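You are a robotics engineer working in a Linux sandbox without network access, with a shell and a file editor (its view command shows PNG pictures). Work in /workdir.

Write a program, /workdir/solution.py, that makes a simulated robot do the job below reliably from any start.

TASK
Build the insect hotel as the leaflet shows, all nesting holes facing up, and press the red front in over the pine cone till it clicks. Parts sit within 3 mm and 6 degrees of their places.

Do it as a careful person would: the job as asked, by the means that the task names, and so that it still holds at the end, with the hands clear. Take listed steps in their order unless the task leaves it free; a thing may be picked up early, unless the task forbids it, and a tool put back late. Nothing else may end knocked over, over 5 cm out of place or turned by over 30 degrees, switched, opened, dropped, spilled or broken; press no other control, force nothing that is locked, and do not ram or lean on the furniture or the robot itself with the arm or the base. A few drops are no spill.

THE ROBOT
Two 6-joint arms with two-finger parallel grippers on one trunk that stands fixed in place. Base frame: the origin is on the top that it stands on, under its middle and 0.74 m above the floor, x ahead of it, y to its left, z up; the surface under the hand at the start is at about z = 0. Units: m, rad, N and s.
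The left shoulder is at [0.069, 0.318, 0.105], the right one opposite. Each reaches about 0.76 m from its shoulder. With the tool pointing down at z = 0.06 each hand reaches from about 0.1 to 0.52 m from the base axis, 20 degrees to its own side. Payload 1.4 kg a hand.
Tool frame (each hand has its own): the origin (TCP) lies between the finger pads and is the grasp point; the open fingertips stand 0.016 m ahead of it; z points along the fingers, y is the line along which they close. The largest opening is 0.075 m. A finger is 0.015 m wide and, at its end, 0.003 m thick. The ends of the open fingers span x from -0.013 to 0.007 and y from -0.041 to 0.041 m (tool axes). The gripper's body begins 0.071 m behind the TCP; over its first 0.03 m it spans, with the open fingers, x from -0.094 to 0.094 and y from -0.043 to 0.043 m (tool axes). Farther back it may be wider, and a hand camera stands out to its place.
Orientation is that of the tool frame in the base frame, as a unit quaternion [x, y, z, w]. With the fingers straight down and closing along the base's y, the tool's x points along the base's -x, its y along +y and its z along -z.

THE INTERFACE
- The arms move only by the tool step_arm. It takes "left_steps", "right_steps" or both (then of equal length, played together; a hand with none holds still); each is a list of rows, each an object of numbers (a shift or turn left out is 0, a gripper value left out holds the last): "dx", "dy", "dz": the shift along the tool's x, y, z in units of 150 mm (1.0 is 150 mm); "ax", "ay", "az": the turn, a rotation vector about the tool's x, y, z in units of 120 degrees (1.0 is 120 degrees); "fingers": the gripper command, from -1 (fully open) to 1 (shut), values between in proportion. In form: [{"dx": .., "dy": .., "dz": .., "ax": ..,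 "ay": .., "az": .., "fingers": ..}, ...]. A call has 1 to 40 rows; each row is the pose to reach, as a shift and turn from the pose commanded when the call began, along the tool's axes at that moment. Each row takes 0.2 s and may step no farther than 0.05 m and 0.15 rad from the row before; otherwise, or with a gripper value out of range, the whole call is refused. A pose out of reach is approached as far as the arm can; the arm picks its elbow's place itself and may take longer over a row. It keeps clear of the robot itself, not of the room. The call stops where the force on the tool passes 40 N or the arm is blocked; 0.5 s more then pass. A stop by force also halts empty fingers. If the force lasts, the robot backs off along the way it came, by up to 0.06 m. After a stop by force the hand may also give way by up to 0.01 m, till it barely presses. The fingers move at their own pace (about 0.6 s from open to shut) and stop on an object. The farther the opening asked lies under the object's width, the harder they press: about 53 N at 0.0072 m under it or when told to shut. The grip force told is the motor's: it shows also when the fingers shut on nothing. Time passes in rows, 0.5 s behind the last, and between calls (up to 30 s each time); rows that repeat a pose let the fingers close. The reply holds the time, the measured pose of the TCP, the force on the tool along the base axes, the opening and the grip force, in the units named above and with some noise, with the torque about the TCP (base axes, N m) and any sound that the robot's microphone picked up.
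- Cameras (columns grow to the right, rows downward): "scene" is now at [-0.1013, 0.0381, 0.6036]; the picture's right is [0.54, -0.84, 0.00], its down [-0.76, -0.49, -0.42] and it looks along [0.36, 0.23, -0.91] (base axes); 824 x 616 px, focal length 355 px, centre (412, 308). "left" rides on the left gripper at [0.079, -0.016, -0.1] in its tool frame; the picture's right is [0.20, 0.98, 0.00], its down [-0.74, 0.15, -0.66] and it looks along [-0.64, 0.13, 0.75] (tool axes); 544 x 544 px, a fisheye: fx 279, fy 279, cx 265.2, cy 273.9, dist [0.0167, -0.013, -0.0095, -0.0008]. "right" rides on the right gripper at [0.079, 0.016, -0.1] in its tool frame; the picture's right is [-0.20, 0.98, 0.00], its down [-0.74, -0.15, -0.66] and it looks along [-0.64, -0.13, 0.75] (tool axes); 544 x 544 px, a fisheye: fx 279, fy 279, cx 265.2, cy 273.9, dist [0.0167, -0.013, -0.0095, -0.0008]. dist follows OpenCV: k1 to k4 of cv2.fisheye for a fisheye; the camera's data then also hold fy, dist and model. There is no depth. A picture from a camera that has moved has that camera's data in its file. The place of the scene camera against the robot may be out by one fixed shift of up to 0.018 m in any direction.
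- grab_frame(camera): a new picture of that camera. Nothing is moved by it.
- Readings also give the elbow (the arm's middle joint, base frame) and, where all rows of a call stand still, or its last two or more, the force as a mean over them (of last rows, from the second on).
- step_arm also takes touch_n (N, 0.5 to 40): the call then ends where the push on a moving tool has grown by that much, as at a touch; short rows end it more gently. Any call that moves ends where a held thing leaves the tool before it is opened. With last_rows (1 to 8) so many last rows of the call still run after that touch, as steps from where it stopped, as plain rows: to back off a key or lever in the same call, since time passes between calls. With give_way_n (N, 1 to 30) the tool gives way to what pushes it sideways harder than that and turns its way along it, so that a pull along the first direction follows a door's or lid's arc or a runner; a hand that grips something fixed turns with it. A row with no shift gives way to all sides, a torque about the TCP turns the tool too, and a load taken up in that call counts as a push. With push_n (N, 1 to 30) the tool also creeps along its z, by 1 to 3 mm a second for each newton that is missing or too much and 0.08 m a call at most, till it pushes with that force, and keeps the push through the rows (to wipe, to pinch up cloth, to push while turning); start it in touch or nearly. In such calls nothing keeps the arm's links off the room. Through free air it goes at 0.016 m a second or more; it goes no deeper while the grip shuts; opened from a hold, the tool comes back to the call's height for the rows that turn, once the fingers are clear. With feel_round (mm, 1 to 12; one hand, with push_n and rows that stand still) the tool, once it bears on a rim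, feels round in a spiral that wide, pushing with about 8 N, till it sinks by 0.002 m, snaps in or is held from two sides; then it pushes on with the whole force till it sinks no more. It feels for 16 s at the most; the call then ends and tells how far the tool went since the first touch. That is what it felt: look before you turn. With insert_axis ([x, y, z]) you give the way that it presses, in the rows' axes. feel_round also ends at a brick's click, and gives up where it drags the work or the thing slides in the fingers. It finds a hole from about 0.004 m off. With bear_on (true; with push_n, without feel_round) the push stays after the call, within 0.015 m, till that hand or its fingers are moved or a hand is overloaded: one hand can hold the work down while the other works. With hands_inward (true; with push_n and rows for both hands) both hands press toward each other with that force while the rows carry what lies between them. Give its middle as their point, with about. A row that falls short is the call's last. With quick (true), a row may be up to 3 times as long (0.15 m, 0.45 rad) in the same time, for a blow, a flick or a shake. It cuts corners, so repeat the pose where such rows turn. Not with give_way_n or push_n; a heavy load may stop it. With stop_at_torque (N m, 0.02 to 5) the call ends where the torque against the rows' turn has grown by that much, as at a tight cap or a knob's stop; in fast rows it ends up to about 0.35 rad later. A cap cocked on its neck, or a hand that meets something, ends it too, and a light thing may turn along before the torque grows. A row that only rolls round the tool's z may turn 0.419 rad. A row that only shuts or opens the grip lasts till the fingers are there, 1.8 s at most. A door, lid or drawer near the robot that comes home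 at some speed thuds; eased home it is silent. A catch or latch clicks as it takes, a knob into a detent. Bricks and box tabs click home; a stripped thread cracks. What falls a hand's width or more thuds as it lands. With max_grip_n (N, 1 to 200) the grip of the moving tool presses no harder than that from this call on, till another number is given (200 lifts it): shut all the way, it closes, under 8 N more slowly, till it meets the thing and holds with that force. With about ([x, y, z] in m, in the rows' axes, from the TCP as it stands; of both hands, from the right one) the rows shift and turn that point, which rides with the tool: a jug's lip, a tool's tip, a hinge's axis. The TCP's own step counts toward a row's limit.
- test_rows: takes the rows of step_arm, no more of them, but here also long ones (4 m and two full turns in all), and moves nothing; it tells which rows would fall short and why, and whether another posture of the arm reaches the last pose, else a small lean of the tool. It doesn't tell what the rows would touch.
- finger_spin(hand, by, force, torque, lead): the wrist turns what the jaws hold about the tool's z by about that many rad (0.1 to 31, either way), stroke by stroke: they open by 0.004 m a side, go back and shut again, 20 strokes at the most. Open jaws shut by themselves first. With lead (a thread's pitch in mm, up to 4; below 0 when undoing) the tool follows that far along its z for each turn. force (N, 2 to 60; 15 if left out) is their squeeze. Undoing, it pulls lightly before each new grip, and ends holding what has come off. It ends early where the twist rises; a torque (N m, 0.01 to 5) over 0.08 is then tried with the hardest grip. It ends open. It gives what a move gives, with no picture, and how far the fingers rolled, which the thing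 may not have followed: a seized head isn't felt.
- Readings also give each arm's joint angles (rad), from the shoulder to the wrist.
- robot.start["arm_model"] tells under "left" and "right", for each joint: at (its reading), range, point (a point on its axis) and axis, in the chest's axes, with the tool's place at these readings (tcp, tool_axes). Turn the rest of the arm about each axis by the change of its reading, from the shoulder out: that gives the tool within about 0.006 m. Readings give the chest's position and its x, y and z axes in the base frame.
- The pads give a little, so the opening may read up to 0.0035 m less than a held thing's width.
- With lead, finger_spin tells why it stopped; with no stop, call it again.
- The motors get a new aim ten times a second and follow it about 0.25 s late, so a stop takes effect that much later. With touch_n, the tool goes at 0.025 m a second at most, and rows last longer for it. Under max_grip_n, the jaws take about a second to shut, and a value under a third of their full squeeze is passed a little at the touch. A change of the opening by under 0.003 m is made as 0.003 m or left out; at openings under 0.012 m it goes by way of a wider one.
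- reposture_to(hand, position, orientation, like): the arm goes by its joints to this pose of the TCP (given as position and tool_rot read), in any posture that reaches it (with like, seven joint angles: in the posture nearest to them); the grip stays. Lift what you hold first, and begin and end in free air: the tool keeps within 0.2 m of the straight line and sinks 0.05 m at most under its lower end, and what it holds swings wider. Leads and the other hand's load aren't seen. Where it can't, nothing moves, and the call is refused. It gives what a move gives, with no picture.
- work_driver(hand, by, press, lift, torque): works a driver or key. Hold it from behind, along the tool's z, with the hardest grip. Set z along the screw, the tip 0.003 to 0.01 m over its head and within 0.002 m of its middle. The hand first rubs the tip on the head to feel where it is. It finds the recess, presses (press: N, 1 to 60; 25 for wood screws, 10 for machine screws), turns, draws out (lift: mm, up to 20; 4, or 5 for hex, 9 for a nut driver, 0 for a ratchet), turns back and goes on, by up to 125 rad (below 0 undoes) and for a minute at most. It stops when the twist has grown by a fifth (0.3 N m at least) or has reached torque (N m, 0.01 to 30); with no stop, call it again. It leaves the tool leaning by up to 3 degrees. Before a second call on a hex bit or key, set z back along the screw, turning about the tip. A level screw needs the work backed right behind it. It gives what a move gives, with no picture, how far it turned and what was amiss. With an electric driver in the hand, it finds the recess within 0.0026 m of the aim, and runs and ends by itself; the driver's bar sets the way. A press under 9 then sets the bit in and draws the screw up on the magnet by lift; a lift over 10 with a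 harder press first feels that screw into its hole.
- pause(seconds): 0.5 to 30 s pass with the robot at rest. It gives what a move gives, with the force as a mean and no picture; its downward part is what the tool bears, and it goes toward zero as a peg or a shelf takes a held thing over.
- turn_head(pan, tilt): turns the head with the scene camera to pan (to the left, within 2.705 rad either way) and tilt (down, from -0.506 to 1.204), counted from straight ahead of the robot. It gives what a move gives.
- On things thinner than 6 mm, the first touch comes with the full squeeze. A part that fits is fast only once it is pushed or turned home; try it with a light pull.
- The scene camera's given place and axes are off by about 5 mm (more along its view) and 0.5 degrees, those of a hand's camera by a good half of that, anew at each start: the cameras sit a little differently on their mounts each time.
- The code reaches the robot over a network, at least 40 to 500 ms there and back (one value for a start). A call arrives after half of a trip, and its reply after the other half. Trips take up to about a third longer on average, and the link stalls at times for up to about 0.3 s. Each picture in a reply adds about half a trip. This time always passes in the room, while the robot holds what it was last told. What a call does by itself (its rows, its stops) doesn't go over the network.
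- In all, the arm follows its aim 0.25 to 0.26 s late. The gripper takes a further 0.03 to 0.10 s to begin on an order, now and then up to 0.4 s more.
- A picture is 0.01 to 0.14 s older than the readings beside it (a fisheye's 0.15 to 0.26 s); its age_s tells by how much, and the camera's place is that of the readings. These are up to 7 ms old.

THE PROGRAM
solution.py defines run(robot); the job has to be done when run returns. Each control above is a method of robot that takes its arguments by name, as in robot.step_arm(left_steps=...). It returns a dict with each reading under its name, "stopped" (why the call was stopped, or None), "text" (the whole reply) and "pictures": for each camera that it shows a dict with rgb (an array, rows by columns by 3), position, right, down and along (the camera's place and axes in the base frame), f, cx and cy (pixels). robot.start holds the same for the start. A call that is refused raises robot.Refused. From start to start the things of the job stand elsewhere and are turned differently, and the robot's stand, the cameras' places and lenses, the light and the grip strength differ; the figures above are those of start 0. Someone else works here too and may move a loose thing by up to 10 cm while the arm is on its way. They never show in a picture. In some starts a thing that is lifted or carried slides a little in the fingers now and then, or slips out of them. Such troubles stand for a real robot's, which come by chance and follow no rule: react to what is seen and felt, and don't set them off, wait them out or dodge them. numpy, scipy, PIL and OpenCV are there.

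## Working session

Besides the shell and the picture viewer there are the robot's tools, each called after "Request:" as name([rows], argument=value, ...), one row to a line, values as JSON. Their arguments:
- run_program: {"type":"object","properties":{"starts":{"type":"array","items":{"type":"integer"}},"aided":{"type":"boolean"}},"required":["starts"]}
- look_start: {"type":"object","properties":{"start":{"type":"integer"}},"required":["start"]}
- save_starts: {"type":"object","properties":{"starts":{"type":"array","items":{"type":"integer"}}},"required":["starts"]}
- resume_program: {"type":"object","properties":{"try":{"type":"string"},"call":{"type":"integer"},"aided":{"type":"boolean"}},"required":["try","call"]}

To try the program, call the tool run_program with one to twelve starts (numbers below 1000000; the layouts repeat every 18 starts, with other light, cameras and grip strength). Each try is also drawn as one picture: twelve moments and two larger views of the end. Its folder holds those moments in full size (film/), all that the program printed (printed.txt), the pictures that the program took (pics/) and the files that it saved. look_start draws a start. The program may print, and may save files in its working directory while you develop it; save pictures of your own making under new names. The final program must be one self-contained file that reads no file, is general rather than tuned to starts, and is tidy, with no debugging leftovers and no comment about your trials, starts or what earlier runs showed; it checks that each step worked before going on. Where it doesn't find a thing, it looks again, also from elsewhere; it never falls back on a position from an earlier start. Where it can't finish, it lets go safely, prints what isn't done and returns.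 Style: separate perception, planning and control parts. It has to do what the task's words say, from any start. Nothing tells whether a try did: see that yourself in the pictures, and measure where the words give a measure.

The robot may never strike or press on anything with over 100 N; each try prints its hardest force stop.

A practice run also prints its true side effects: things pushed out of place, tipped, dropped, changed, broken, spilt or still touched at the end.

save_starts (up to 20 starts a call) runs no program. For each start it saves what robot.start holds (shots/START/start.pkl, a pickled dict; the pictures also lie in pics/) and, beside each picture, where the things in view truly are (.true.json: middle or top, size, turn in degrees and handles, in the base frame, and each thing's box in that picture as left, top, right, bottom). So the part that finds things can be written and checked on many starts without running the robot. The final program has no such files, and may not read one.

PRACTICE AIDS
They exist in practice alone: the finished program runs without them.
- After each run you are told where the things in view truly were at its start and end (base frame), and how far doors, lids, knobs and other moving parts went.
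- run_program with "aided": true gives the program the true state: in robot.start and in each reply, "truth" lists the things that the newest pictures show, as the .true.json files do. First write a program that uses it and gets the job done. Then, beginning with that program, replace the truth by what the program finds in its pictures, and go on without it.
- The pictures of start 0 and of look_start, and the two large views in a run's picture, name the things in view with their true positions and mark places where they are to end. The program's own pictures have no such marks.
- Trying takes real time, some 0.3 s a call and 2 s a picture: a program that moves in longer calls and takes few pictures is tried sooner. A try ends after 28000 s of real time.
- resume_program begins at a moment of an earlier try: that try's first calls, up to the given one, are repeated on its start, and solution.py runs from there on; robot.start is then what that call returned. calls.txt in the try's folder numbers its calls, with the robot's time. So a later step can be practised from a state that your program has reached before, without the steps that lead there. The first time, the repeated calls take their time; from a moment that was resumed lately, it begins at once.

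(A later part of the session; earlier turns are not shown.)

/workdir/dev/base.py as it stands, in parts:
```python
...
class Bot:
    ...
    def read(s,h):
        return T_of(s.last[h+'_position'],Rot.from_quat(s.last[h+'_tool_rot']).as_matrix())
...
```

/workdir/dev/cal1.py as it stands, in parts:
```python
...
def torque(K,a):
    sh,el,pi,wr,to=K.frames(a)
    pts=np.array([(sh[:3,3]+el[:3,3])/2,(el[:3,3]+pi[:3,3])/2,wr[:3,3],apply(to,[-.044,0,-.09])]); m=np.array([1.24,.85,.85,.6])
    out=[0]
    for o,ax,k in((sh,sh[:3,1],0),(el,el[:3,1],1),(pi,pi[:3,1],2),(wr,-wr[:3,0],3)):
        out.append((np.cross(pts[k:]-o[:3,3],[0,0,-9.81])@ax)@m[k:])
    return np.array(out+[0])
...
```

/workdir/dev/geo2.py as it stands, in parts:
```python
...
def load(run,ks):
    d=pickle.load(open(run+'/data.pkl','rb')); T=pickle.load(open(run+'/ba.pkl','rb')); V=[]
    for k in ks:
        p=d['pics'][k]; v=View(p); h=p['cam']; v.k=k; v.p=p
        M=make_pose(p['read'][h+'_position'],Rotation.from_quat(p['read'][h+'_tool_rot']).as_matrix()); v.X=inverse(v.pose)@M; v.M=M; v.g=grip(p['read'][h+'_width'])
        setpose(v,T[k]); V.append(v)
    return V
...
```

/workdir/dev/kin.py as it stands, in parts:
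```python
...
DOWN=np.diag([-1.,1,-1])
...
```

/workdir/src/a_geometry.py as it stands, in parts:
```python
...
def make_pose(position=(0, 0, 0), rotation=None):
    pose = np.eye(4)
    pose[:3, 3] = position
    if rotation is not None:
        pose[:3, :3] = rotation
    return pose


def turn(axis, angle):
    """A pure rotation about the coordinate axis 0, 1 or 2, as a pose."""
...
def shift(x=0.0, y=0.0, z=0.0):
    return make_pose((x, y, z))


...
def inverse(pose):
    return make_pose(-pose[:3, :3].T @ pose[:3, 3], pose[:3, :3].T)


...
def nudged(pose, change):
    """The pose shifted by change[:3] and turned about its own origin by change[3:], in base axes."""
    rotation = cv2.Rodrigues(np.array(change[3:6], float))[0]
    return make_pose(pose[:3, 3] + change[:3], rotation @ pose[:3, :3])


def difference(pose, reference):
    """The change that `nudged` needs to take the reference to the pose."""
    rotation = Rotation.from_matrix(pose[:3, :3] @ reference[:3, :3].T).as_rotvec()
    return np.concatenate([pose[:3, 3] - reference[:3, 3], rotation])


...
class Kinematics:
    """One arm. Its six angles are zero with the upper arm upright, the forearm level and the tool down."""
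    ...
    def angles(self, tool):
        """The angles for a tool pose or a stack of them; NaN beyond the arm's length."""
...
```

```bash
cd /workdir; cat > dev/cal2.py <<'E'
import sys; sys.path.insert(0,'dev')
exec(open('dev/cal1.py').read().split('for run,oy')[0])
def tool2(K,a,g):
    n=lambda i:nudged(np.eye(4),g[i])
    return make_pose(K.base)@n(0)@turn(2,a[0])@shift(.02)@n(1)@turn(1,a[1])@shift(z=.264)@n(2)@turn(1,a[2])@shift(.245,0,.06)@n(3)@turn(1,a[3])@shift(z=-.074)@n(4)@turn(0,-a[4])@n(5)@turn(2,-a[5])@K.DOWN@make_pose(K.TOOL)
for run,oy in(('runs/006_start3',0),('runs/006_start8',.1)):
    st,out=pickle.load(open(run+'/cal.pkl','rb')); H0=shift(.295,.02+oy)
    for h in HANDS:
        K=Kinematics(h,st); O=[o for o in out if o['h']==h]
        X0=inverse(O[0]['M'])@O[0]['C']; X=nudged(X0,np.mean([difference(inverse(o['M'])@o['C'],X0) for o in O],0)); print(run,h,X[:3,3]*1e3,X[:3,:3].T.ravel().round(4).tolist())
        A=np.array([K.angles(o['C']@inverse(X)) for o in O]); dirs=np.sign(np.diff(np.vstack([A[:1]*0,A]),axis=0)); TQ=np.array([torque(K,a) for a in A])
        ok=range(1,len(O)); L=[np.linalg.cholesky(np.linalg.inv(np.linalg.inv(o['info'])+np.diag([1e-4]*3+[5e-4]*3)**2)).T for o in O]
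        for name,mask in(('flex',[]),('dir',[3]),('gain',[4]),('sin1',[5,6]),('sin2',[7,8]),('geo',range(9,15)),('sin1+dir',[3,5,6]),('sin12+dir',[3,5,6,7,8]),('geo+dir',[3,*range(9,15)])):
            m=np.zeros(15); m[[0,1,2,*mask]]=1
            sig=(np.array([[.05]*6,[.003]*3+[.005]*3,[.02]*6,[.01]*6,[.03]*6,[.03]*6,[.03]*6,[.02]*6,[.02]*6]+[[.002]*3+[.01]*3]*6)*m[:,None]); act=sig.ravel()>0
            def full(z): x=np.zeros(90); x[act]=z; return x.reshape(15,6)*sig
            def pred(x,i):
                a=A[i]; return tool2(K,a+x[0]+x[2]*TQ[i]+x[3]*dirs[i]+x[4]*a+x[5]*np.sin(a)+x[6]*np.cos(a)+x[7]*np.sin(2*a)+x[8]*np.cos(2*a),x[9:])@nudged(X,x[1])
            def res(z):
                x=full(z); return np.concatenate([z]+[L[i]@difference(pred(x,i)@inverse(O[i]['C'])@O[i]['H'],H0) for i in ok])
            z=np.zeros(act.sum())
            for it in range(3):
                r=res(z); J=np.array([(res(z+e*1e-4)-r)/1e-4 for e in np.eye(len(z))]).T; z-=np.linalg.lstsq(J,r)[0]
            x=full(z); E=np.array([difference(O[i]['T']@inverse(X),pred(x,i)@inverse(X)) for i in ok])
            print('  %-11s'%name,'chi2 %5.0f'%(res(z)**2).sum(),'rms',np.sqrt((E**2).mean(0))*1e3)
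            if name=='sin12+dir': print((x[[0,1,2,3,5,6,7,8]]*1e3).round(1).tolist())
E
python3 dev/cal2.py
```

```text
runs/006_start3 left [  78.76  -16.47 -100.82] [0.2022, 0.9793, 0.0001, -0.7386, 0.1525, -0.6567, -0.6431, 0.1327, 0.7542]
  flex        chi2  2910 rms [1.34 0.97 0.57 4.9  6.52 4.87]
  dir         chi2  2492 rms [1.28 0.95 0.56 4.98 6.42 4.87]
  gain        chi2  2762 rms [1.27 1.06 0.54 5.12 6.37 4.69]
  sin1        chi2  2644 rms [1.26 1.04 0.54 5.28 6.36 4.46]
  sin2        chi2  2664 rms [1.27 1.03 0.57 5.24 6.34 4.53]
  geo         chi2   793 rms [0.49 0.42 0.35 1.18 2.21 2.03]
  sin1+dir    chi2  2314 rms [1.2  0.97 0.56 5.12 6.24 4.49]
  sin12+dir   chi2  2284 rms [1.19 0.97 0.56 5.09 6.24 4.44]
[[5.9, -37.8, 56.8, -15.5, -7.6, 30.0], [1.5, 1.2, -2.3, -8.6, -5.1, -0.2], [0.0, 8.5, -9.0, 13.3, 40.6, 0.0], [-1.0, -0.8, -0.4, -0.3, 0.6, -0.4], [34.4, -42.4, 13.7, 30.0, 75.9, 1.4], [6.0, -13.1, -6.3, 3.8, 9.0, 5.4], [-3.0, -5.0, -5.6, -7.0, -37.9, -0.9], [-15.8, 2.0, 2.5, -9.8, -2.1, -0.3]]
  geo+dir     chi2   279 rms [0.28 0.23 0.35 0.82 1.96 1.38]
runs/006_start3 right [  78.29   16.24 -100.57] [-0.2038, 0.979, 0.0001, -0.7387, -0.1537, -0.6563, -0.6425, -0.1339, 0.7545]
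  flex        chi2  3437 rms [1.24 1.45 0.58 6.88 6.33 3.84]
  dir         chi2  3057 rms [1.13 1.42 0.62 6.9  5.97 3.41]
  gain        chi2  3031 rms [1.16 1.39 0.57 7.38 5.57 4.06]
  sin1        chi2  2558 rms [1.05 1.28 0.66 7.34 5.38 3.39]
  sin2        chi2  2600 rms [1.04 1.26 0.67 7.08 5.68 3.43]
  geo         chi2   445 rms [0.4  0.27 0.31 1.67 1.44 1.5 ]
  sin1+dir    chi2  2170 rms [0.91 1.26 0.66 7.   5.3  3.06]
  sin12+dir   chi2  1969 rms [0.91 1.2  0.63 6.79 5.08 2.93]
[[26.3, -16.3, 28.7, -21.6, 17.2, -0.1], [-1.9, 0.1, -1.1, 4.0, -3.0, -0.1], [0.0, 3.0, -5.1, 2.6, -103.8, 0.0], [-2.0, -0.8, -1.0, -0.7, -0.8, 0.7], [-33.6, -26.5, -8.6, 15.8, -31.4, -20.5], [40.9, -24.7, 28.4, -2.4, -3.1, 3.1], [-16.1, 13.1, 5.5, -1.6, -6.1, 13.8], [-29.0, 9.7, -11.8, -10.5, -6.1, 2.3]]
  geo+dir     chi2   258 rms [0.23 0.26 0.28 1.58 1.18 1.13]
runs/006_start8 left [  78.68  -16.43 -100.8 ] [0.2035, 0.9791, 0.0005, -0.7383, 0.1538, -0.6567, -0.6431, 0.1333, 0.7541]
  flex        chi2  5886 rms [ 1.37  2.14  0.81 11.35  7.61  6.75]
  dir         chi2  5486 rms [ 1.35  2.1   0.82 11.61  7.39  6.37]
  gain        chi2  5376 rms [ 1.17  2.11  0.88 11.48  7.18  6.67]
  sin1        chi2  5196 rms [ 1.13  2.09  0.9  11.7   6.9   6.59]
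  sin2        chi2  5369 rms [ 1.16  2.11  0.9  11.79  6.98  6.71]
  geo         chi2   842 rms [0.38 0.51 0.33 1.58 2.1  2.51]
  sin1+dir    chi2  4776 rms [ 1.11  2.    0.9  11.5   6.72  6.57]
  sin12+dir   chi2  4655 rms [ 1.09  1.95  0.89 11.35  6.52  6.58]
[[21.4, -93.3, 164.7, -34.7, -54.4, 22.6], [-3.1, 1.5, 2.0, -7.0, 0.4, -0.1], [0.0, 21.5, -20.9, 19.2, -73.7, 0.0], [-2.1, -0.6, -0.5, 0.3, -0.2, 0.8], [53.2, -161.1, 12.3, -29.5, 47.6, -0.0], [-46.5, -45.3, -38.2, -39.2, 40.4, 9.6], [-23.4, 16.2, -5.7, 10.6, -46.0, -0.7], [3.8, 5.0, 11.9, 20.7, -7.9, -3.5]]
  geo+dir     chi2   435 rms [0.3  0.34 0.33 1.58 2.07 1.7 ]
runs/006_start8 right [  78.31   16.36 -100.47] [-0.2024, 0.9793, 0.0005, -0.7391, -0.1524, -0.6561, -0.6425, -0.1332, 0.7547]
  flex        chi2  2469 rms [0.66 0.75 0.73 4.15 3.58 2.67]
  dir         chi2  1543 rms [0.48 0.55 0.71 3.77 2.95 2.34]
  gain        chi2  1671 rms [0.67 0.53 0.71 3.28 3.46 1.86]
  sin1        chi2  1479 rms [0.62 0.49 0.66 2.79 3.35 1.89]
  sin2        chi2  1586 rms [0.62 0.52 0.7  2.99 3.4  2.09]
  geo         chi2   640 rms [0.4  0.3  0.29 1.49 1.71 1.88]
  sin1+dir    chi2  1173 rms [0.52 0.41 0.63 2.56 3.13 2.01]
  sin12+dir   chi2  1087 rms [0.5  0.39 0.61 2.45 2.95 1.83]
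[[-11.5, 91.8, -138.4, 26.1, -18.0, -33.5], [-0.1, 0.7, 2.7, 2.9, -2.2, -0.6], [0.0, -12.9, 29.8, -11.0, 79.1, -0.0], [-1.5, -0.3, -0.1, -0.7, -0.8, -0.3], [-15.7, 96.1, -29.2, -38.3, 27.2, -0.8], [27.2, -12.9, -49.1, 0.9, 10.9, -17.5], [-7.4, 7.8, 17.6, 13.6, -3.5, 0.4], [-11.3, 4.2, 15.0, 17.9, -0.1, 6.4]]
  geo+dir     chi2   323 rms [0.25 0.23 0.25 1.24 1.06 1.22]
```

```bash
cd /workdir && ls -la . src dev runs && wc -l src/* dev/*.py
```

```text
.:
total 48
drwxr-xr-x  9 agent agent 4096 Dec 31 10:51 .
drwxr-xr-x 22 root  root  4096 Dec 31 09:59 ..
drwxr-xr-x  2 agent agent 4096 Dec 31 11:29 dev
drwxr-xr-x  2 agent agent 4096 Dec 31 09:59 pics
drwxr-xr-x 10 agent agent 4096 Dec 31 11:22 runs
drwxr-xr-x 20 agent agent 4096 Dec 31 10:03 shots
-rw-r--r--  1 agent agent 5650 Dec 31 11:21 solution.py
drwxr-xr-x  2 agent agent 4096 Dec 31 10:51 src
drwxr-xr-x  3 agent agent 4096 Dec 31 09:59 start0
drwxr-xr-x  2 agent agent 4096 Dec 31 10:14 view

dev:
total 96
drwxr-xr-x 2 agent agent 4096 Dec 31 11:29 .
drwxr-xr-x 9 agent agent 4096 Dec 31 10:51 ..
-rw-r--r-- 1 agent agent  937 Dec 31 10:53 G.pkl
-rw-r--r-- 1 agent agent  278 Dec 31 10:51 H17.pkl
-rw-r--r-- 1 agent agent 4797 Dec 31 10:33 ba.py
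-rw-r--r-- 1 agent agent 3125 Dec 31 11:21 base.py
-rw-r--r-- 1 agent agent 1090 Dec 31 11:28 cal0.py
-rw-r--r-- 1 agent agent 2141 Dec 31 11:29 cal1.py
-rw-r--r-- 1 agent agent 2342 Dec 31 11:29 cal2.py
-rw-r--r-- 1 agent agent 1526 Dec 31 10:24 e1.py
-rw-r--r-- 1 agent agent 1418 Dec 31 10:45 e2.py
-rw-r--r-- 1 agent agent 1047 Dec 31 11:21 e3.py
-rw-r--r-- 1 agent agent 2898 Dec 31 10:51 geo.py
-rw-r--r-- 1 agent agent 4263 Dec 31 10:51 geo2.py
-rw-r--r-- 1 agent agent  883 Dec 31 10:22 k0.py
-rw-r--r-- 1 agent agent 1478 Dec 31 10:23 kin.py
-rw-r--r-- 1 agent agent  529 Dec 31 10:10 ls_truth.py
-rw-r--r-- 1 agent agent 1398 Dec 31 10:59 orth.py
-rw-r--r-- 1 agent agent  675 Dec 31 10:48 pp.py
-rw-r--r-- 1 agent agent  524 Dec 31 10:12 sheet.py
-rw-r--r-- 1 agent agent 1398 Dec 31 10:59 t.py
-rw-r--r-- 1 agent agent 2188 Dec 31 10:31 truecam.py

runs:
total 40
drwxr-xr-x 10 agent agent 4096 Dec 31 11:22 .
drwxr-xr-x  9 agent agent 4096 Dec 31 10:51 ..
drwxr-xr-x  3 agent agent 4096 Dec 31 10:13 002_start17
drwxr-xr-x  4 agent agent 4096 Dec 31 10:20 003_start17
drwxr-xr-x  4 agent agent 4096 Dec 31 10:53 004_start17
drwxr-xr-x  4 agent agent 4096 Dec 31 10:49 005_start2
drwxr-xr-x  4 agent agent 4096 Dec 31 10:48 005_start5
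drwxr-xr-x  4 agent agent 4096 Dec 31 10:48 005_start9
drwxr-xr-x  4 agent agent 4096 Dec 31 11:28 006_start3
drwxr-xr-x  4 agent agent 4096 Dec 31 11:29 006_start8

src:
total 32
drwxr-xr-x 2 agent agent  4096 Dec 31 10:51 .
drwxr-xr-x 9 agent agent  4096 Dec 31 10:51 ..
-rw-r--r-- 1 agent agent 10620 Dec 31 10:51 a_geometry.py
-rw-r--r-- 1 agent agent  9121 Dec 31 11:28 c1_view.py
  239 src/a_geometry.py
  170 src/c1_view.py
   69 dev/ba.py
   52 dev/base.py
   18 dev/cal0.py
   28 dev/cal1.py
   26 dev/cal2.py
   17 dev/e1.py
   24 dev/e2.py
   17 dev/e3.py
   43 dev/geo.py
   63 dev/geo2.py
   17 dev/k0.py
   31 dev/kin.py
    6 dev/ls_truth.py
   20 dev/orth.py
   10 dev/pp.py
   11 dev/sheet.py
   20 dev/t.py
   36 dev/truecam.py
  917 total
```

```bash
cd /workdir && cat src/a_geometry.py src/c1_view.py
```

```text
"""Builds the insect hotel of the leaflet with two arms.

The parts of this file: geometry and kinematics, the kit's shapes, perception,
planning, control and the job itself. Poses are 4 x 4 matrices in the base
frame, lengths are metres unless a comment says millimetres.
"""
import itertools

import cv2
import numpy as np
from scipy import ndimage
from scipy.spatial import ConvexHull
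from scipy.spatial.transform import Rotation

# =============================================================================
# Geometry and kinematics
# =============================================================================

MM = 1e-3
DEG = np.pi / 180
HANDS = ("left", "right")
OTHER = {"left": "right", "right": "left"}


def make_pose(position=(0, 0, 0), rotation=None):
    pose = np.eye(4)
    pose[:3, 3] = position
    if rotation is not None:
        pose[:3, :3] = rotation
    return pose


def turn(axis, angle):
    """A pure rotation about the coordinate axis 0, 1 or 2, as a pose."""
    pose = np.eye(4)
    i, j = (axis + 1) % 3, (axis + 2) % 3
    pose[i, i] = pose[j, j] = np.cos(angle)
    pose[j, i] = np.sin(angle)
    pose[i, j] = -pose[j, i]
    return pose


def shift(x=0.0, y=0.0, z=0.0):
    return make_pose((x, y, z))


def level_pose(x, y, z, yaw):
    return shift(x, y, z) @ turn(2, yaw)


def yaw_of(pose):
    return np.arctan2(pose[1, 0], pose[0, 0])


def inverse(pose):
    return make_pose(-pose[:3, :3].T @ pose[:3, 3], pose[:3, :3].T)


def apply(pose, points):
    return np.asarray(points) @ pose[:3, :3].T + pose[:3, 3]


def unit(vectors):
    return vectors / np.maximum(np.linalg.norm(vectors, axis=-1, keepdims=True), 1e-12)


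def nudged(pose, change):
    """The pose shifted by change[:3] and turned about its own origin by change[3:], in base axes."""
    rotation = cv2.Rodrigues(np.array(change[3:6], float))[0]
    return make_pose(pose[:3, 3] + change[:3], rotation @ pose[:3, :3])


def difference(pose, reference):
    """The change that `nudged` needs to take the reference to the pose."""
    rotation = Rotation.from_matrix(pose[:3, :3] @ reference[:3, :3].T).as_rotvec()
    return np.concatenate([pose[:3, 3] - reference[:3, 3], rotation])


def spread(position, angle, axes=None):
    """The information matrix of a pose known to these standard deviations along the given axes."""
    sigma = np.concatenate([np.broadcast_to(position, 3), np.broadcast_to(angle, 3)])
    basis = np.eye(6) if axes is None else np.kron(np.eye(2), axes[:3, :3])
    return basis @ np.diag(sigma ** -2.0) @ basis.T


class Kinematics:
    """One arm. Its six angles are zero with the upper arm upright, the forearm level and the tool down."""

    SHOULDER, UPPER_ARM, FOREARM, WRIST = 0.02, 0.264, (0.245, 0.06), 0.074
    TOOL = np.array([0.044, 0.0, 0.1663])
    DOWN = np.diag([-1.0, 1.0, -1.0, 1.0])
    JOINTS = [0, 1, 3, 4, 5, 6]

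    def __init__(self, hand, start):
        model = start["arm_model"][hand]
        self.base = np.add(start["chest position"], [*model["point"][0][:2], model["point"][1][2]])
        mirror = np.sign(model["axis"][0][2])
        signs = np.array([mirror, 1, 1, 1, mirror, mirror])
        zero = np.array([0, 0, 1, 1, 1, 0]) * np.pi / 2
        self.limits = np.sort((np.array(model["range"])[self.JOINTS].T - zero) * signs, axis=0)

    def frames(self, angles):
        """The frames at the shoulder, the elbow, the wrist's pitch joint, the wrist's centre and the TCP."""
        shoulder = make_pose(self.base) @ turn(2, angles[0]) @ shift(self.SHOULDER) @ turn(1, angles[1])
        elbow = shoulder @ shift(z=self.UPPER_ARM) @ turn(1, angles[2])
        pitch = elbow @ shift(self.FOREARM[0], 0, self.FOREARM[1]) @ turn(1, angles[3])
        wrist = pitch @ shift(z=-self.WRIST) @ turn(0, -angles[4])
        tool = wrist @ turn(2, -angles[5]) @ self.DOWN @ make_pose(self.TOOL)
        return shoulder, elbow, pitch, wrist, tool

    def tool(self, angles):
        return self.frames(angles)[-1]

    def angles(self, tool):
        """The angles for a tool pose or a stack of them; NaN beyond the arm's length."""
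        rotation = tool[..., :3, :3]
        wrist = tool[..., :3, 3] - rotation @ self.TOOL - self.base
        swing = np.arctan2(wrist[..., 1], wrist[..., 0])
        cos, sin = np.cos(swing)[..., None], np.sin(swing)[..., None]
        rotation = rotation * [-1, 1, -1]
        outward = cos * rotation[..., 0, :] + sin * rotation[..., 1, :]
        across = cos * rotation[..., 1, :] - sin * rotation[..., 0, :]
        pitch = np.arctan2(outward[..., 2], rotation[..., 2, 2])
        lean = np.arcsin(np.clip(across[..., 2], -1, 1))
        roll = -np.arctan2(across[..., 0], across[..., 1])
        x = np.hypot(wrist[..., 0], wrist[..., 1]) - self.SHOULDER + self.WRIST * np.sin(pitch)
        z = wrist[..., 2] + self.WRIST * np.cos(pitch)
        upper, fore = self.UPPER_ARM, np.hypot(*self.FOREARM)
        with np.errstate(invalid="ignore"):
            bend = np.arccos((x * x + z * z - upper ** 2 - fore ** 2) / (2 * upper * fore))
        shoulder = np.arctan2(x, z) - np.arctan2(fore * np.sin(bend), upper + fore * np.cos(bend))
        elbow = bend - np.arctan2(*self.FOREARM)
        return np.stack([swing, shoulder, elbow, pitch - shoulder - elbow, lean, roll], axis=-1)

    def margin(self, tool):
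        """How far the joints stay from their ends at these poses (rad); negative when out of reach."""
        angles = self.angles(tool)
        room = np.minimum(angles - self.limits[0], self.limits[1] - angles).min(axis=-1)
        bend = angles[..., 2] + np.arctan2(*self.FOREARM)
        return np.nan_to_num(np.minimum(room, 0.5 * (bend - 0.25)), nan=-1.0)


class Solid:
    """A convex body, given by its corners."""

    def __init__(self, corners):
        self.corners = np.asarray(corners, float)
        self.hull = ConvexHull(self.corners)
        first = np.unique(self.hull.equations.round(6) + 0.0, axis=0, return_index=True)[1]
        self.planes = self.hull.equations[first]

    def distance(self, points):
        """A lower bound of the distance to the body; negative inside."""
        return (points @ self.planes[:, :3].T + self.planes[:, 3]).max(axis=-1)

    def hides(self, points, eye, grown):
        """Which lines of sight from the points to the eye pass through the body, grown by so much."""
        start = points @ self.planes[:, :3].T + self.planes[:, 3] - grown
        slope = self.planes[:, :3] @ eye + self.planes[:, 3] - grown - start
        crossing = -start / np.where(np.abs(slope) < 1e-12, 1e-12, slope)
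        enters = np.where(slope <= -1e-12, crossing, 0.0).max(axis=1)
        leaves = np.where(slope > -1e-12, crossing, 1.0).min(axis=1)
        return np.maximum(enters, 0.0) < np.minimum(leaves, 1.0)

    def edges(self):
        """Each edge's two ends and the normals of its two faces."""
        normals = self.hull.equations[:, :3]
        for face, neighbours in enumerate(self.hull.neighbors):
            for corner, other in enumerate(neighbours):
                if other > face and normals[face] @ normals[other] < 0.99999:
                    start, end = self.corners[np.delete(self.hull.simplices[face], corner)]
                    yield start, end, normals[face], normals[other]


def prism(outline, bottom, top):
    """An upright prism over a convex outline, all in millimetres."""
    return Solid([(x * MM, y * MM, z * MM) for x, y in outline for z in (bottom, top)])


def box(xs, ys, zs):
    """A box between two values along each axis, in millimetres."""
    return prism(itertools.product(xs, ys), *zs)


def turned_body(profile, centre=(0, 0), sides=28):
    """A body of revolution about an upright axis from (radius, height) pairs, in millimetres."""
    angles = np.arange(sides) * 2 * np.pi / sides
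    return Solid([((centre[0] + r * np.cos(a)) * MM, (centre[1] + r * np.sin(a)) * MM, z * MM)
                  for r, z in profile for a in angles])


class Shape:
    """A union of convex solids, with sample points along all edges that a camera can see on it.

    `holes` are (x, y, z, radius) in millimetres: round openings in a face that looks up.
    """

    def __init__(self, solids, holes=(), spacing=3 * MM):
        self.solids = solids
        self.holes = np.reshape(holes, (-1, 4)) * MM
        self.corners = np.vstack([solid.corners for solid in solids])
        self.radius = np.linalg.norm(self.corners, axis=1).max()
        rows = []
        for solid in solids:
            for start, end, first, second in solid.edges():
                count = max(1, round(np.linalg.norm(end - start) / spacing))
                for share in (np.arange(count) + 0.5) / count:
                    rows.append([start + share * (end - start), unit(end - start), first, second])
        rows = list(np.array(rows)[self._stands_out(np.array(rows))])
        for x, y, z, radius in self.holes:
            for angle in np.linspace(0, 2 * np.pi, max(4, round(2 * np.pi * radius / spacing)), endpoint=False):
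                cos, sin = np.cos(angle), np.sin(angle)
                rows.append([(x + radius * cos, y + radius * sin, z), (-sin, cos, 0), (0, 0, 1), (0, 0, 1)])
        self.points, self.tangents, self.first, self.second = np.array(rows, float).transpose(1, 0, 2)
        bend = np.sum(self.first * self.second, axis=1)
        self.on_hole = bend > 0.999999
        self.smooth = (bend > 0.85) & ~self.on_hole

    def _stands_out(self, rows):
        """Which edge samples are not mere seams between two solids."""
        points, first, second = rows[:, 0], rows[:, 2], rows[:, 3]
        bend = np.sum(first * second, axis=1, keepdims=True)
        beside = [points + 0.2 * MM * unit(a - bend * b) - 0.02 * MM * b for a, b in ((first, second), (second, first))]
        return (self.distance(beside[0]) > 0) & (self.distance(beside[1]) > 0)

    def distance(self, points):
        return np.min([solid.distance(points) for solid in self.solids], axis=0)

    def hides(self, points, eye, grown=0.0):
        return np.any([solid.hides(points, eye, grown) for solid in self.solids], axis=0)

    def visible(self, eye):
        """The indices of the edge samples that show as edges from this point."""
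        sight = unit(eye - self.points)
        first, second = np.sum(sight * self.first, axis=1), np.sum(sight * self.second, axis=1)
        outline = first * second < 0
        crease = ~self.smooth & (np.minimum(first, second) > np.where(self.on_hole, 0.25, 0.05))
        chosen = np.flatnonzero(outline | crease)
        return chosen[~self.hides(self.points[chosen], eye, -0.15 * MM)]


# =============================================================================
# Perception
# =============================================================================

class View:
    """A picture with its lens, the camera's pose and the things known to stand in its way."""

    def __init__(self, picture):
        axes = np.array([picture["right"], picture["down"], picture["along"]], float).T
        self.pose = make_pose(picture["position"], Rotation.from_matrix(axes).as_matrix())
        self.rgb = np.asarray(picture["rgb"], np.uint8)
        self.focal = np.array([picture["f"], picture.get("fy", picture["f"])], float)
        self.centre = np.array([picture["cx"], picture["cy"]], float)
        self.fisheye = np.array(picture["dist"], float) if picture.get("model") == "fisheye" else None
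        self.blockers = []
        self._edge_maps = {}
        red, green, blue = cv2.split(self.rgb.astype(np.float32))
        self.channels = cv2.merge([cv2.GaussianBlur(0.3 * red + 0.5 * green + 0.2 * blue, (0, 0), 0.6),
                                   cv2.GaussianBlur(red - green, (0, 0), 0.9),
                                   cv2.GaussianBlur(0.5 * (red + green) - blue, (0, 0), 0.9)])

    @property
    def eye(self):
        return self.pose[:3, 3]

    def project(self, points):
        local = (points - self.eye) @ self.pose[:3, :3]
        if self.fisheye is None:
            return self.centre + self.focal * local[..., :2] / np.maximum(local[..., 2:], 1e-3)
        radius = np.maximum(np.hypot(local[..., 0], local[..., 1]), 1e-9)
        angle = np.minimum(np.arctan2(radius, local[..., 2]), 1.4)
        bent = angle * np.polyval([*self.fisheye[::-1], 1.0], angle ** 2)
        return self.centre + self.focal * local[..., :2] * (bent / radius)[..., None]

    def contains(self, pixels, border=4):
        size = np.array(self.rgb.shape[1::-1])
        inside = np.all((pixels >= border) & (pixels < size - 1 - border), axis=-1)
        if self.fisheye is not None:
            inside &= np.linalg.norm(pixels - self.centre, axis=-1) < 1.07 * self.focal[0] - border
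        return inside

    def shows(self, points, others=()):
        """Which points lie in the picture and not behind a blocker or another (shape, pose)."""
        shown = self.contains(self.project(points))
        for shape, pose, grown in [*self.blockers, *((shape, pose, 0.7 * MM) for shape, pose in others)]:
            back = inverse(pose)
            eye = apply(back, self.eye)
            local = apply(back, points)
            near = shown & (np.linalg.norm(np.cross(eye, unit(local - eye)), axis=1) < shape.radius + grown)
            if near.any():
                shown[near] = ~shape.hides(local[near], eye, grown)
        return shown

    def outline(self, shape, pose, others=()):
        """The shape's visible edge samples: indices, points, pixels and normals in the picture."""
        chosen = shape.visible(apply(inverse(pose), self.eye))
        chosen = chosen[self.shows(apply(pose, shape.points[chosen]), others)]
        points = apply(pose, shape.points[chosen])
        pixels = self.project(points)
        along = self.project(points + 0.1 * MM * shape.tangents[chosen] @ pose[:3, :3].T) - pixels
        return chosen, points, pixels, unit(along)[:, ::-1] * [1, -1]

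    def edge_strength(self, pixels, normals, reach):
        """The contrast across each edge sample at whole pixel steps from -reach to reach."""
        steps = np.arange(-reach - 0.5, reach + 1)[None, :, None]
        line = pixels[:, None] + steps * normals[:, None]
        along = (normals[:, ::-1] * [1, -1])[:, None]
        profile = sum(sample(self.channels, line + side * along) for side in (-1.5, 0, 1.5)) / 3
        return np.linalg.norm(np.diff(profile, axis=1), axis=2)

    def edge_map(self, blur):
        """Where there are edges and how they run: their normals at the doubled angle, blurred."""
        if blur not in self._edge_maps:
            dy, dx = np.gradient(self.channels, axis=(0, 1))
            xx, yy, xy = (dx * dx).sum(axis=2), (dy * dy).sum(axis=2), (dx * dy).sum(axis=2)
            doubled = np.dstack([xx - yy, 2 * xy]) / (xx + yy + 100.0)[..., None]
            self._edge_maps[blur] = cv2.GaussianBlur(doubled, (0, 0), blur)
        return self._edge_maps[blur]


def sample(image, pixels):
    """The image's values at a two-dimensional array of pixels."""
    return cv2.remap(image, pixels.astype(np.float32), None, cv2.INTER_LINEAR, borderMode=cv2.BORDER_REPLICATE)


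class EdgeMatches:
    """The edges that a picture shows near the outline of a shape."""

    FAINTEST = 2.0

    def __init__(self, view, shape, pose, reach, others=()):
        self.view = view
        self.chosen, points, self.pixels, self.normals = view.outline(shape, pose, others)
        self.local = shape.points[self.chosen]
        if not len(points):
            return
        strength = view.edge_strength(self.pixels, self.normals, reach + 1)
        before, here, after = strength[:, :-2], strength[:, 1:-1], strength[:, 2:]
        peak = (here >= before) & (here > after) & (here > self.FAINTEST)
        fraction = 0.5 * (after - before) / np.maximum(2 * here - before - after, 1e-6)
        self.offsets = np.arange(-reach, reach + 1) + np.where(peak, fraction, 0.0)
        self.salience = peak * here ** 2 / (here ** 2 + 25.0) * np.sqrt(here / strength.max(axis=1, keepdims=True).clip(1e-6))
        moved = view.project(points[:, None] + 0.1 * MM * np.eye(3)) - self.pixels[:, None]
        self.pull = np.sum(moved * self.normals[:, None], axis=2) / (0.1 * MM)

    def residuals(self, pose, tolerance):
        """For each sample the way to its likeliest edge (pixels), that edge's weight, and the Jacobian."""
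        points = apply(pose, self.local)
        moved = np.sum((self.view.project(points) - self.pixels) * self.normals, axis=1)
        gaps = self.offsets - moved[:, None]
        weights = self.salience / (1 + (gaps / tolerance) ** 2) ** 2
        best = np.arange(len(gaps)), weights.argmax(axis=1)
        return gaps[best], weights[best], np.hstack([self.pull, np.cross(points - pose[:3, 3], self.pull)])


class Fit:
    """A shape's pose, fitted to the edges in some views.

    `prior` is the information that ties it to `expected`. `support` is the share of the outline
    that the pictures confirm, `count` the number of samples in view, `information` what they tell.
    """

    NOISE = 0.8

    def __init__(self, shape, pose, views, prior, reach=6, others=(), expected=None):
        expected = pose if expected is None else expected
        self.pose, self.support, self.count, self.information = pose, 0.0, 0, np.zeros((6, 6))
        for reach in [step for step in (24, 12, 6, 3) if step <= reach] + [2]:
            matches = [EdgeMatches(view, shape, self.pose, reach, others) for view in views]
            matches = [match for match in matches if len(match.chosen)]
            if not matches:
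                self.support, self.count = 0.0, 0
                return
            for tolerance in reach * np.array([0.8, 0.6, 0.45, 0.45]):
                gaps, weights, jacobian = self._stack(matches, tolerance)
                weighted = jacobian.T * weights / (self.NOISE * max(1.0, reach / 3)) ** 2
                self.information = weighted @ jacobian
                pull = weighted @ gaps - prior @ difference(self.pose, expected)
                self.pose = nudged(self.pose, np.linalg.solve(self.information + prior, pull))
        weights = self._stack(matches, 1.8)[1]
        self.support, self.count = weights.mean(), len(weights)

    def _stack(self, matches, tolerance):
        return [np.concatenate(column) for column in zip(*(m.residuals(self.pose, tolerance) for m in matches))]


def edge_score(view, shape, poses, blur, others=()):
    """How well the picture's edges run along the shape's outline, for a stack of similar poses."""
    chosen, _, _, normals = view.outline(shape, poses[0], others)
    stride = 1 + len(chosen) // 150
    chosen, normals = chosen[::stride], normals[::stride]
    if len(chosen) < 8:
        return np.zeros(len(poses))
    points = shape.points[chosen] @ poses[:, :3, :3].transpose(0, 2, 1) + poses[:, None, :3, 3]
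    doubled = np.stack([normals[:, 0] ** 2 - normals[:, 1] ** 2, 2 * normals[:, 0] * normals[:, 1]], axis=1)
    return np.sum(sample(view.edge_map(blur), view.project(points)) * doubled, axis=2).mean(axis=1)


def search(shape, pose, views, prior, others=(), tries=6):
    """The best fit among all poses that the prior allows."""
    changes = np.random.default_rng(0).multivariate_normal(np.zeros(6), np.linalg.inv(prior), 6000)
    changes[0] = 0
    poses = np.tile(pose, (len(changes), 1, 1))
    poses[:, :3, 3] += changes[:, :3]
    poses[:, :3, :3] = Rotation.from_rotvec(changes[:, 3:]).as_matrix() @ pose[:3, :3]
    scores = sum(edge_score(view, shape, poses, 4.0, others) for view in views)
    fits = [Fit(shape, start, views, prior, 12, others, pose) for start in poses[np.argsort(-scores)[:tries]]]
    return max(fits, key=lambda fit: fit.support)
```

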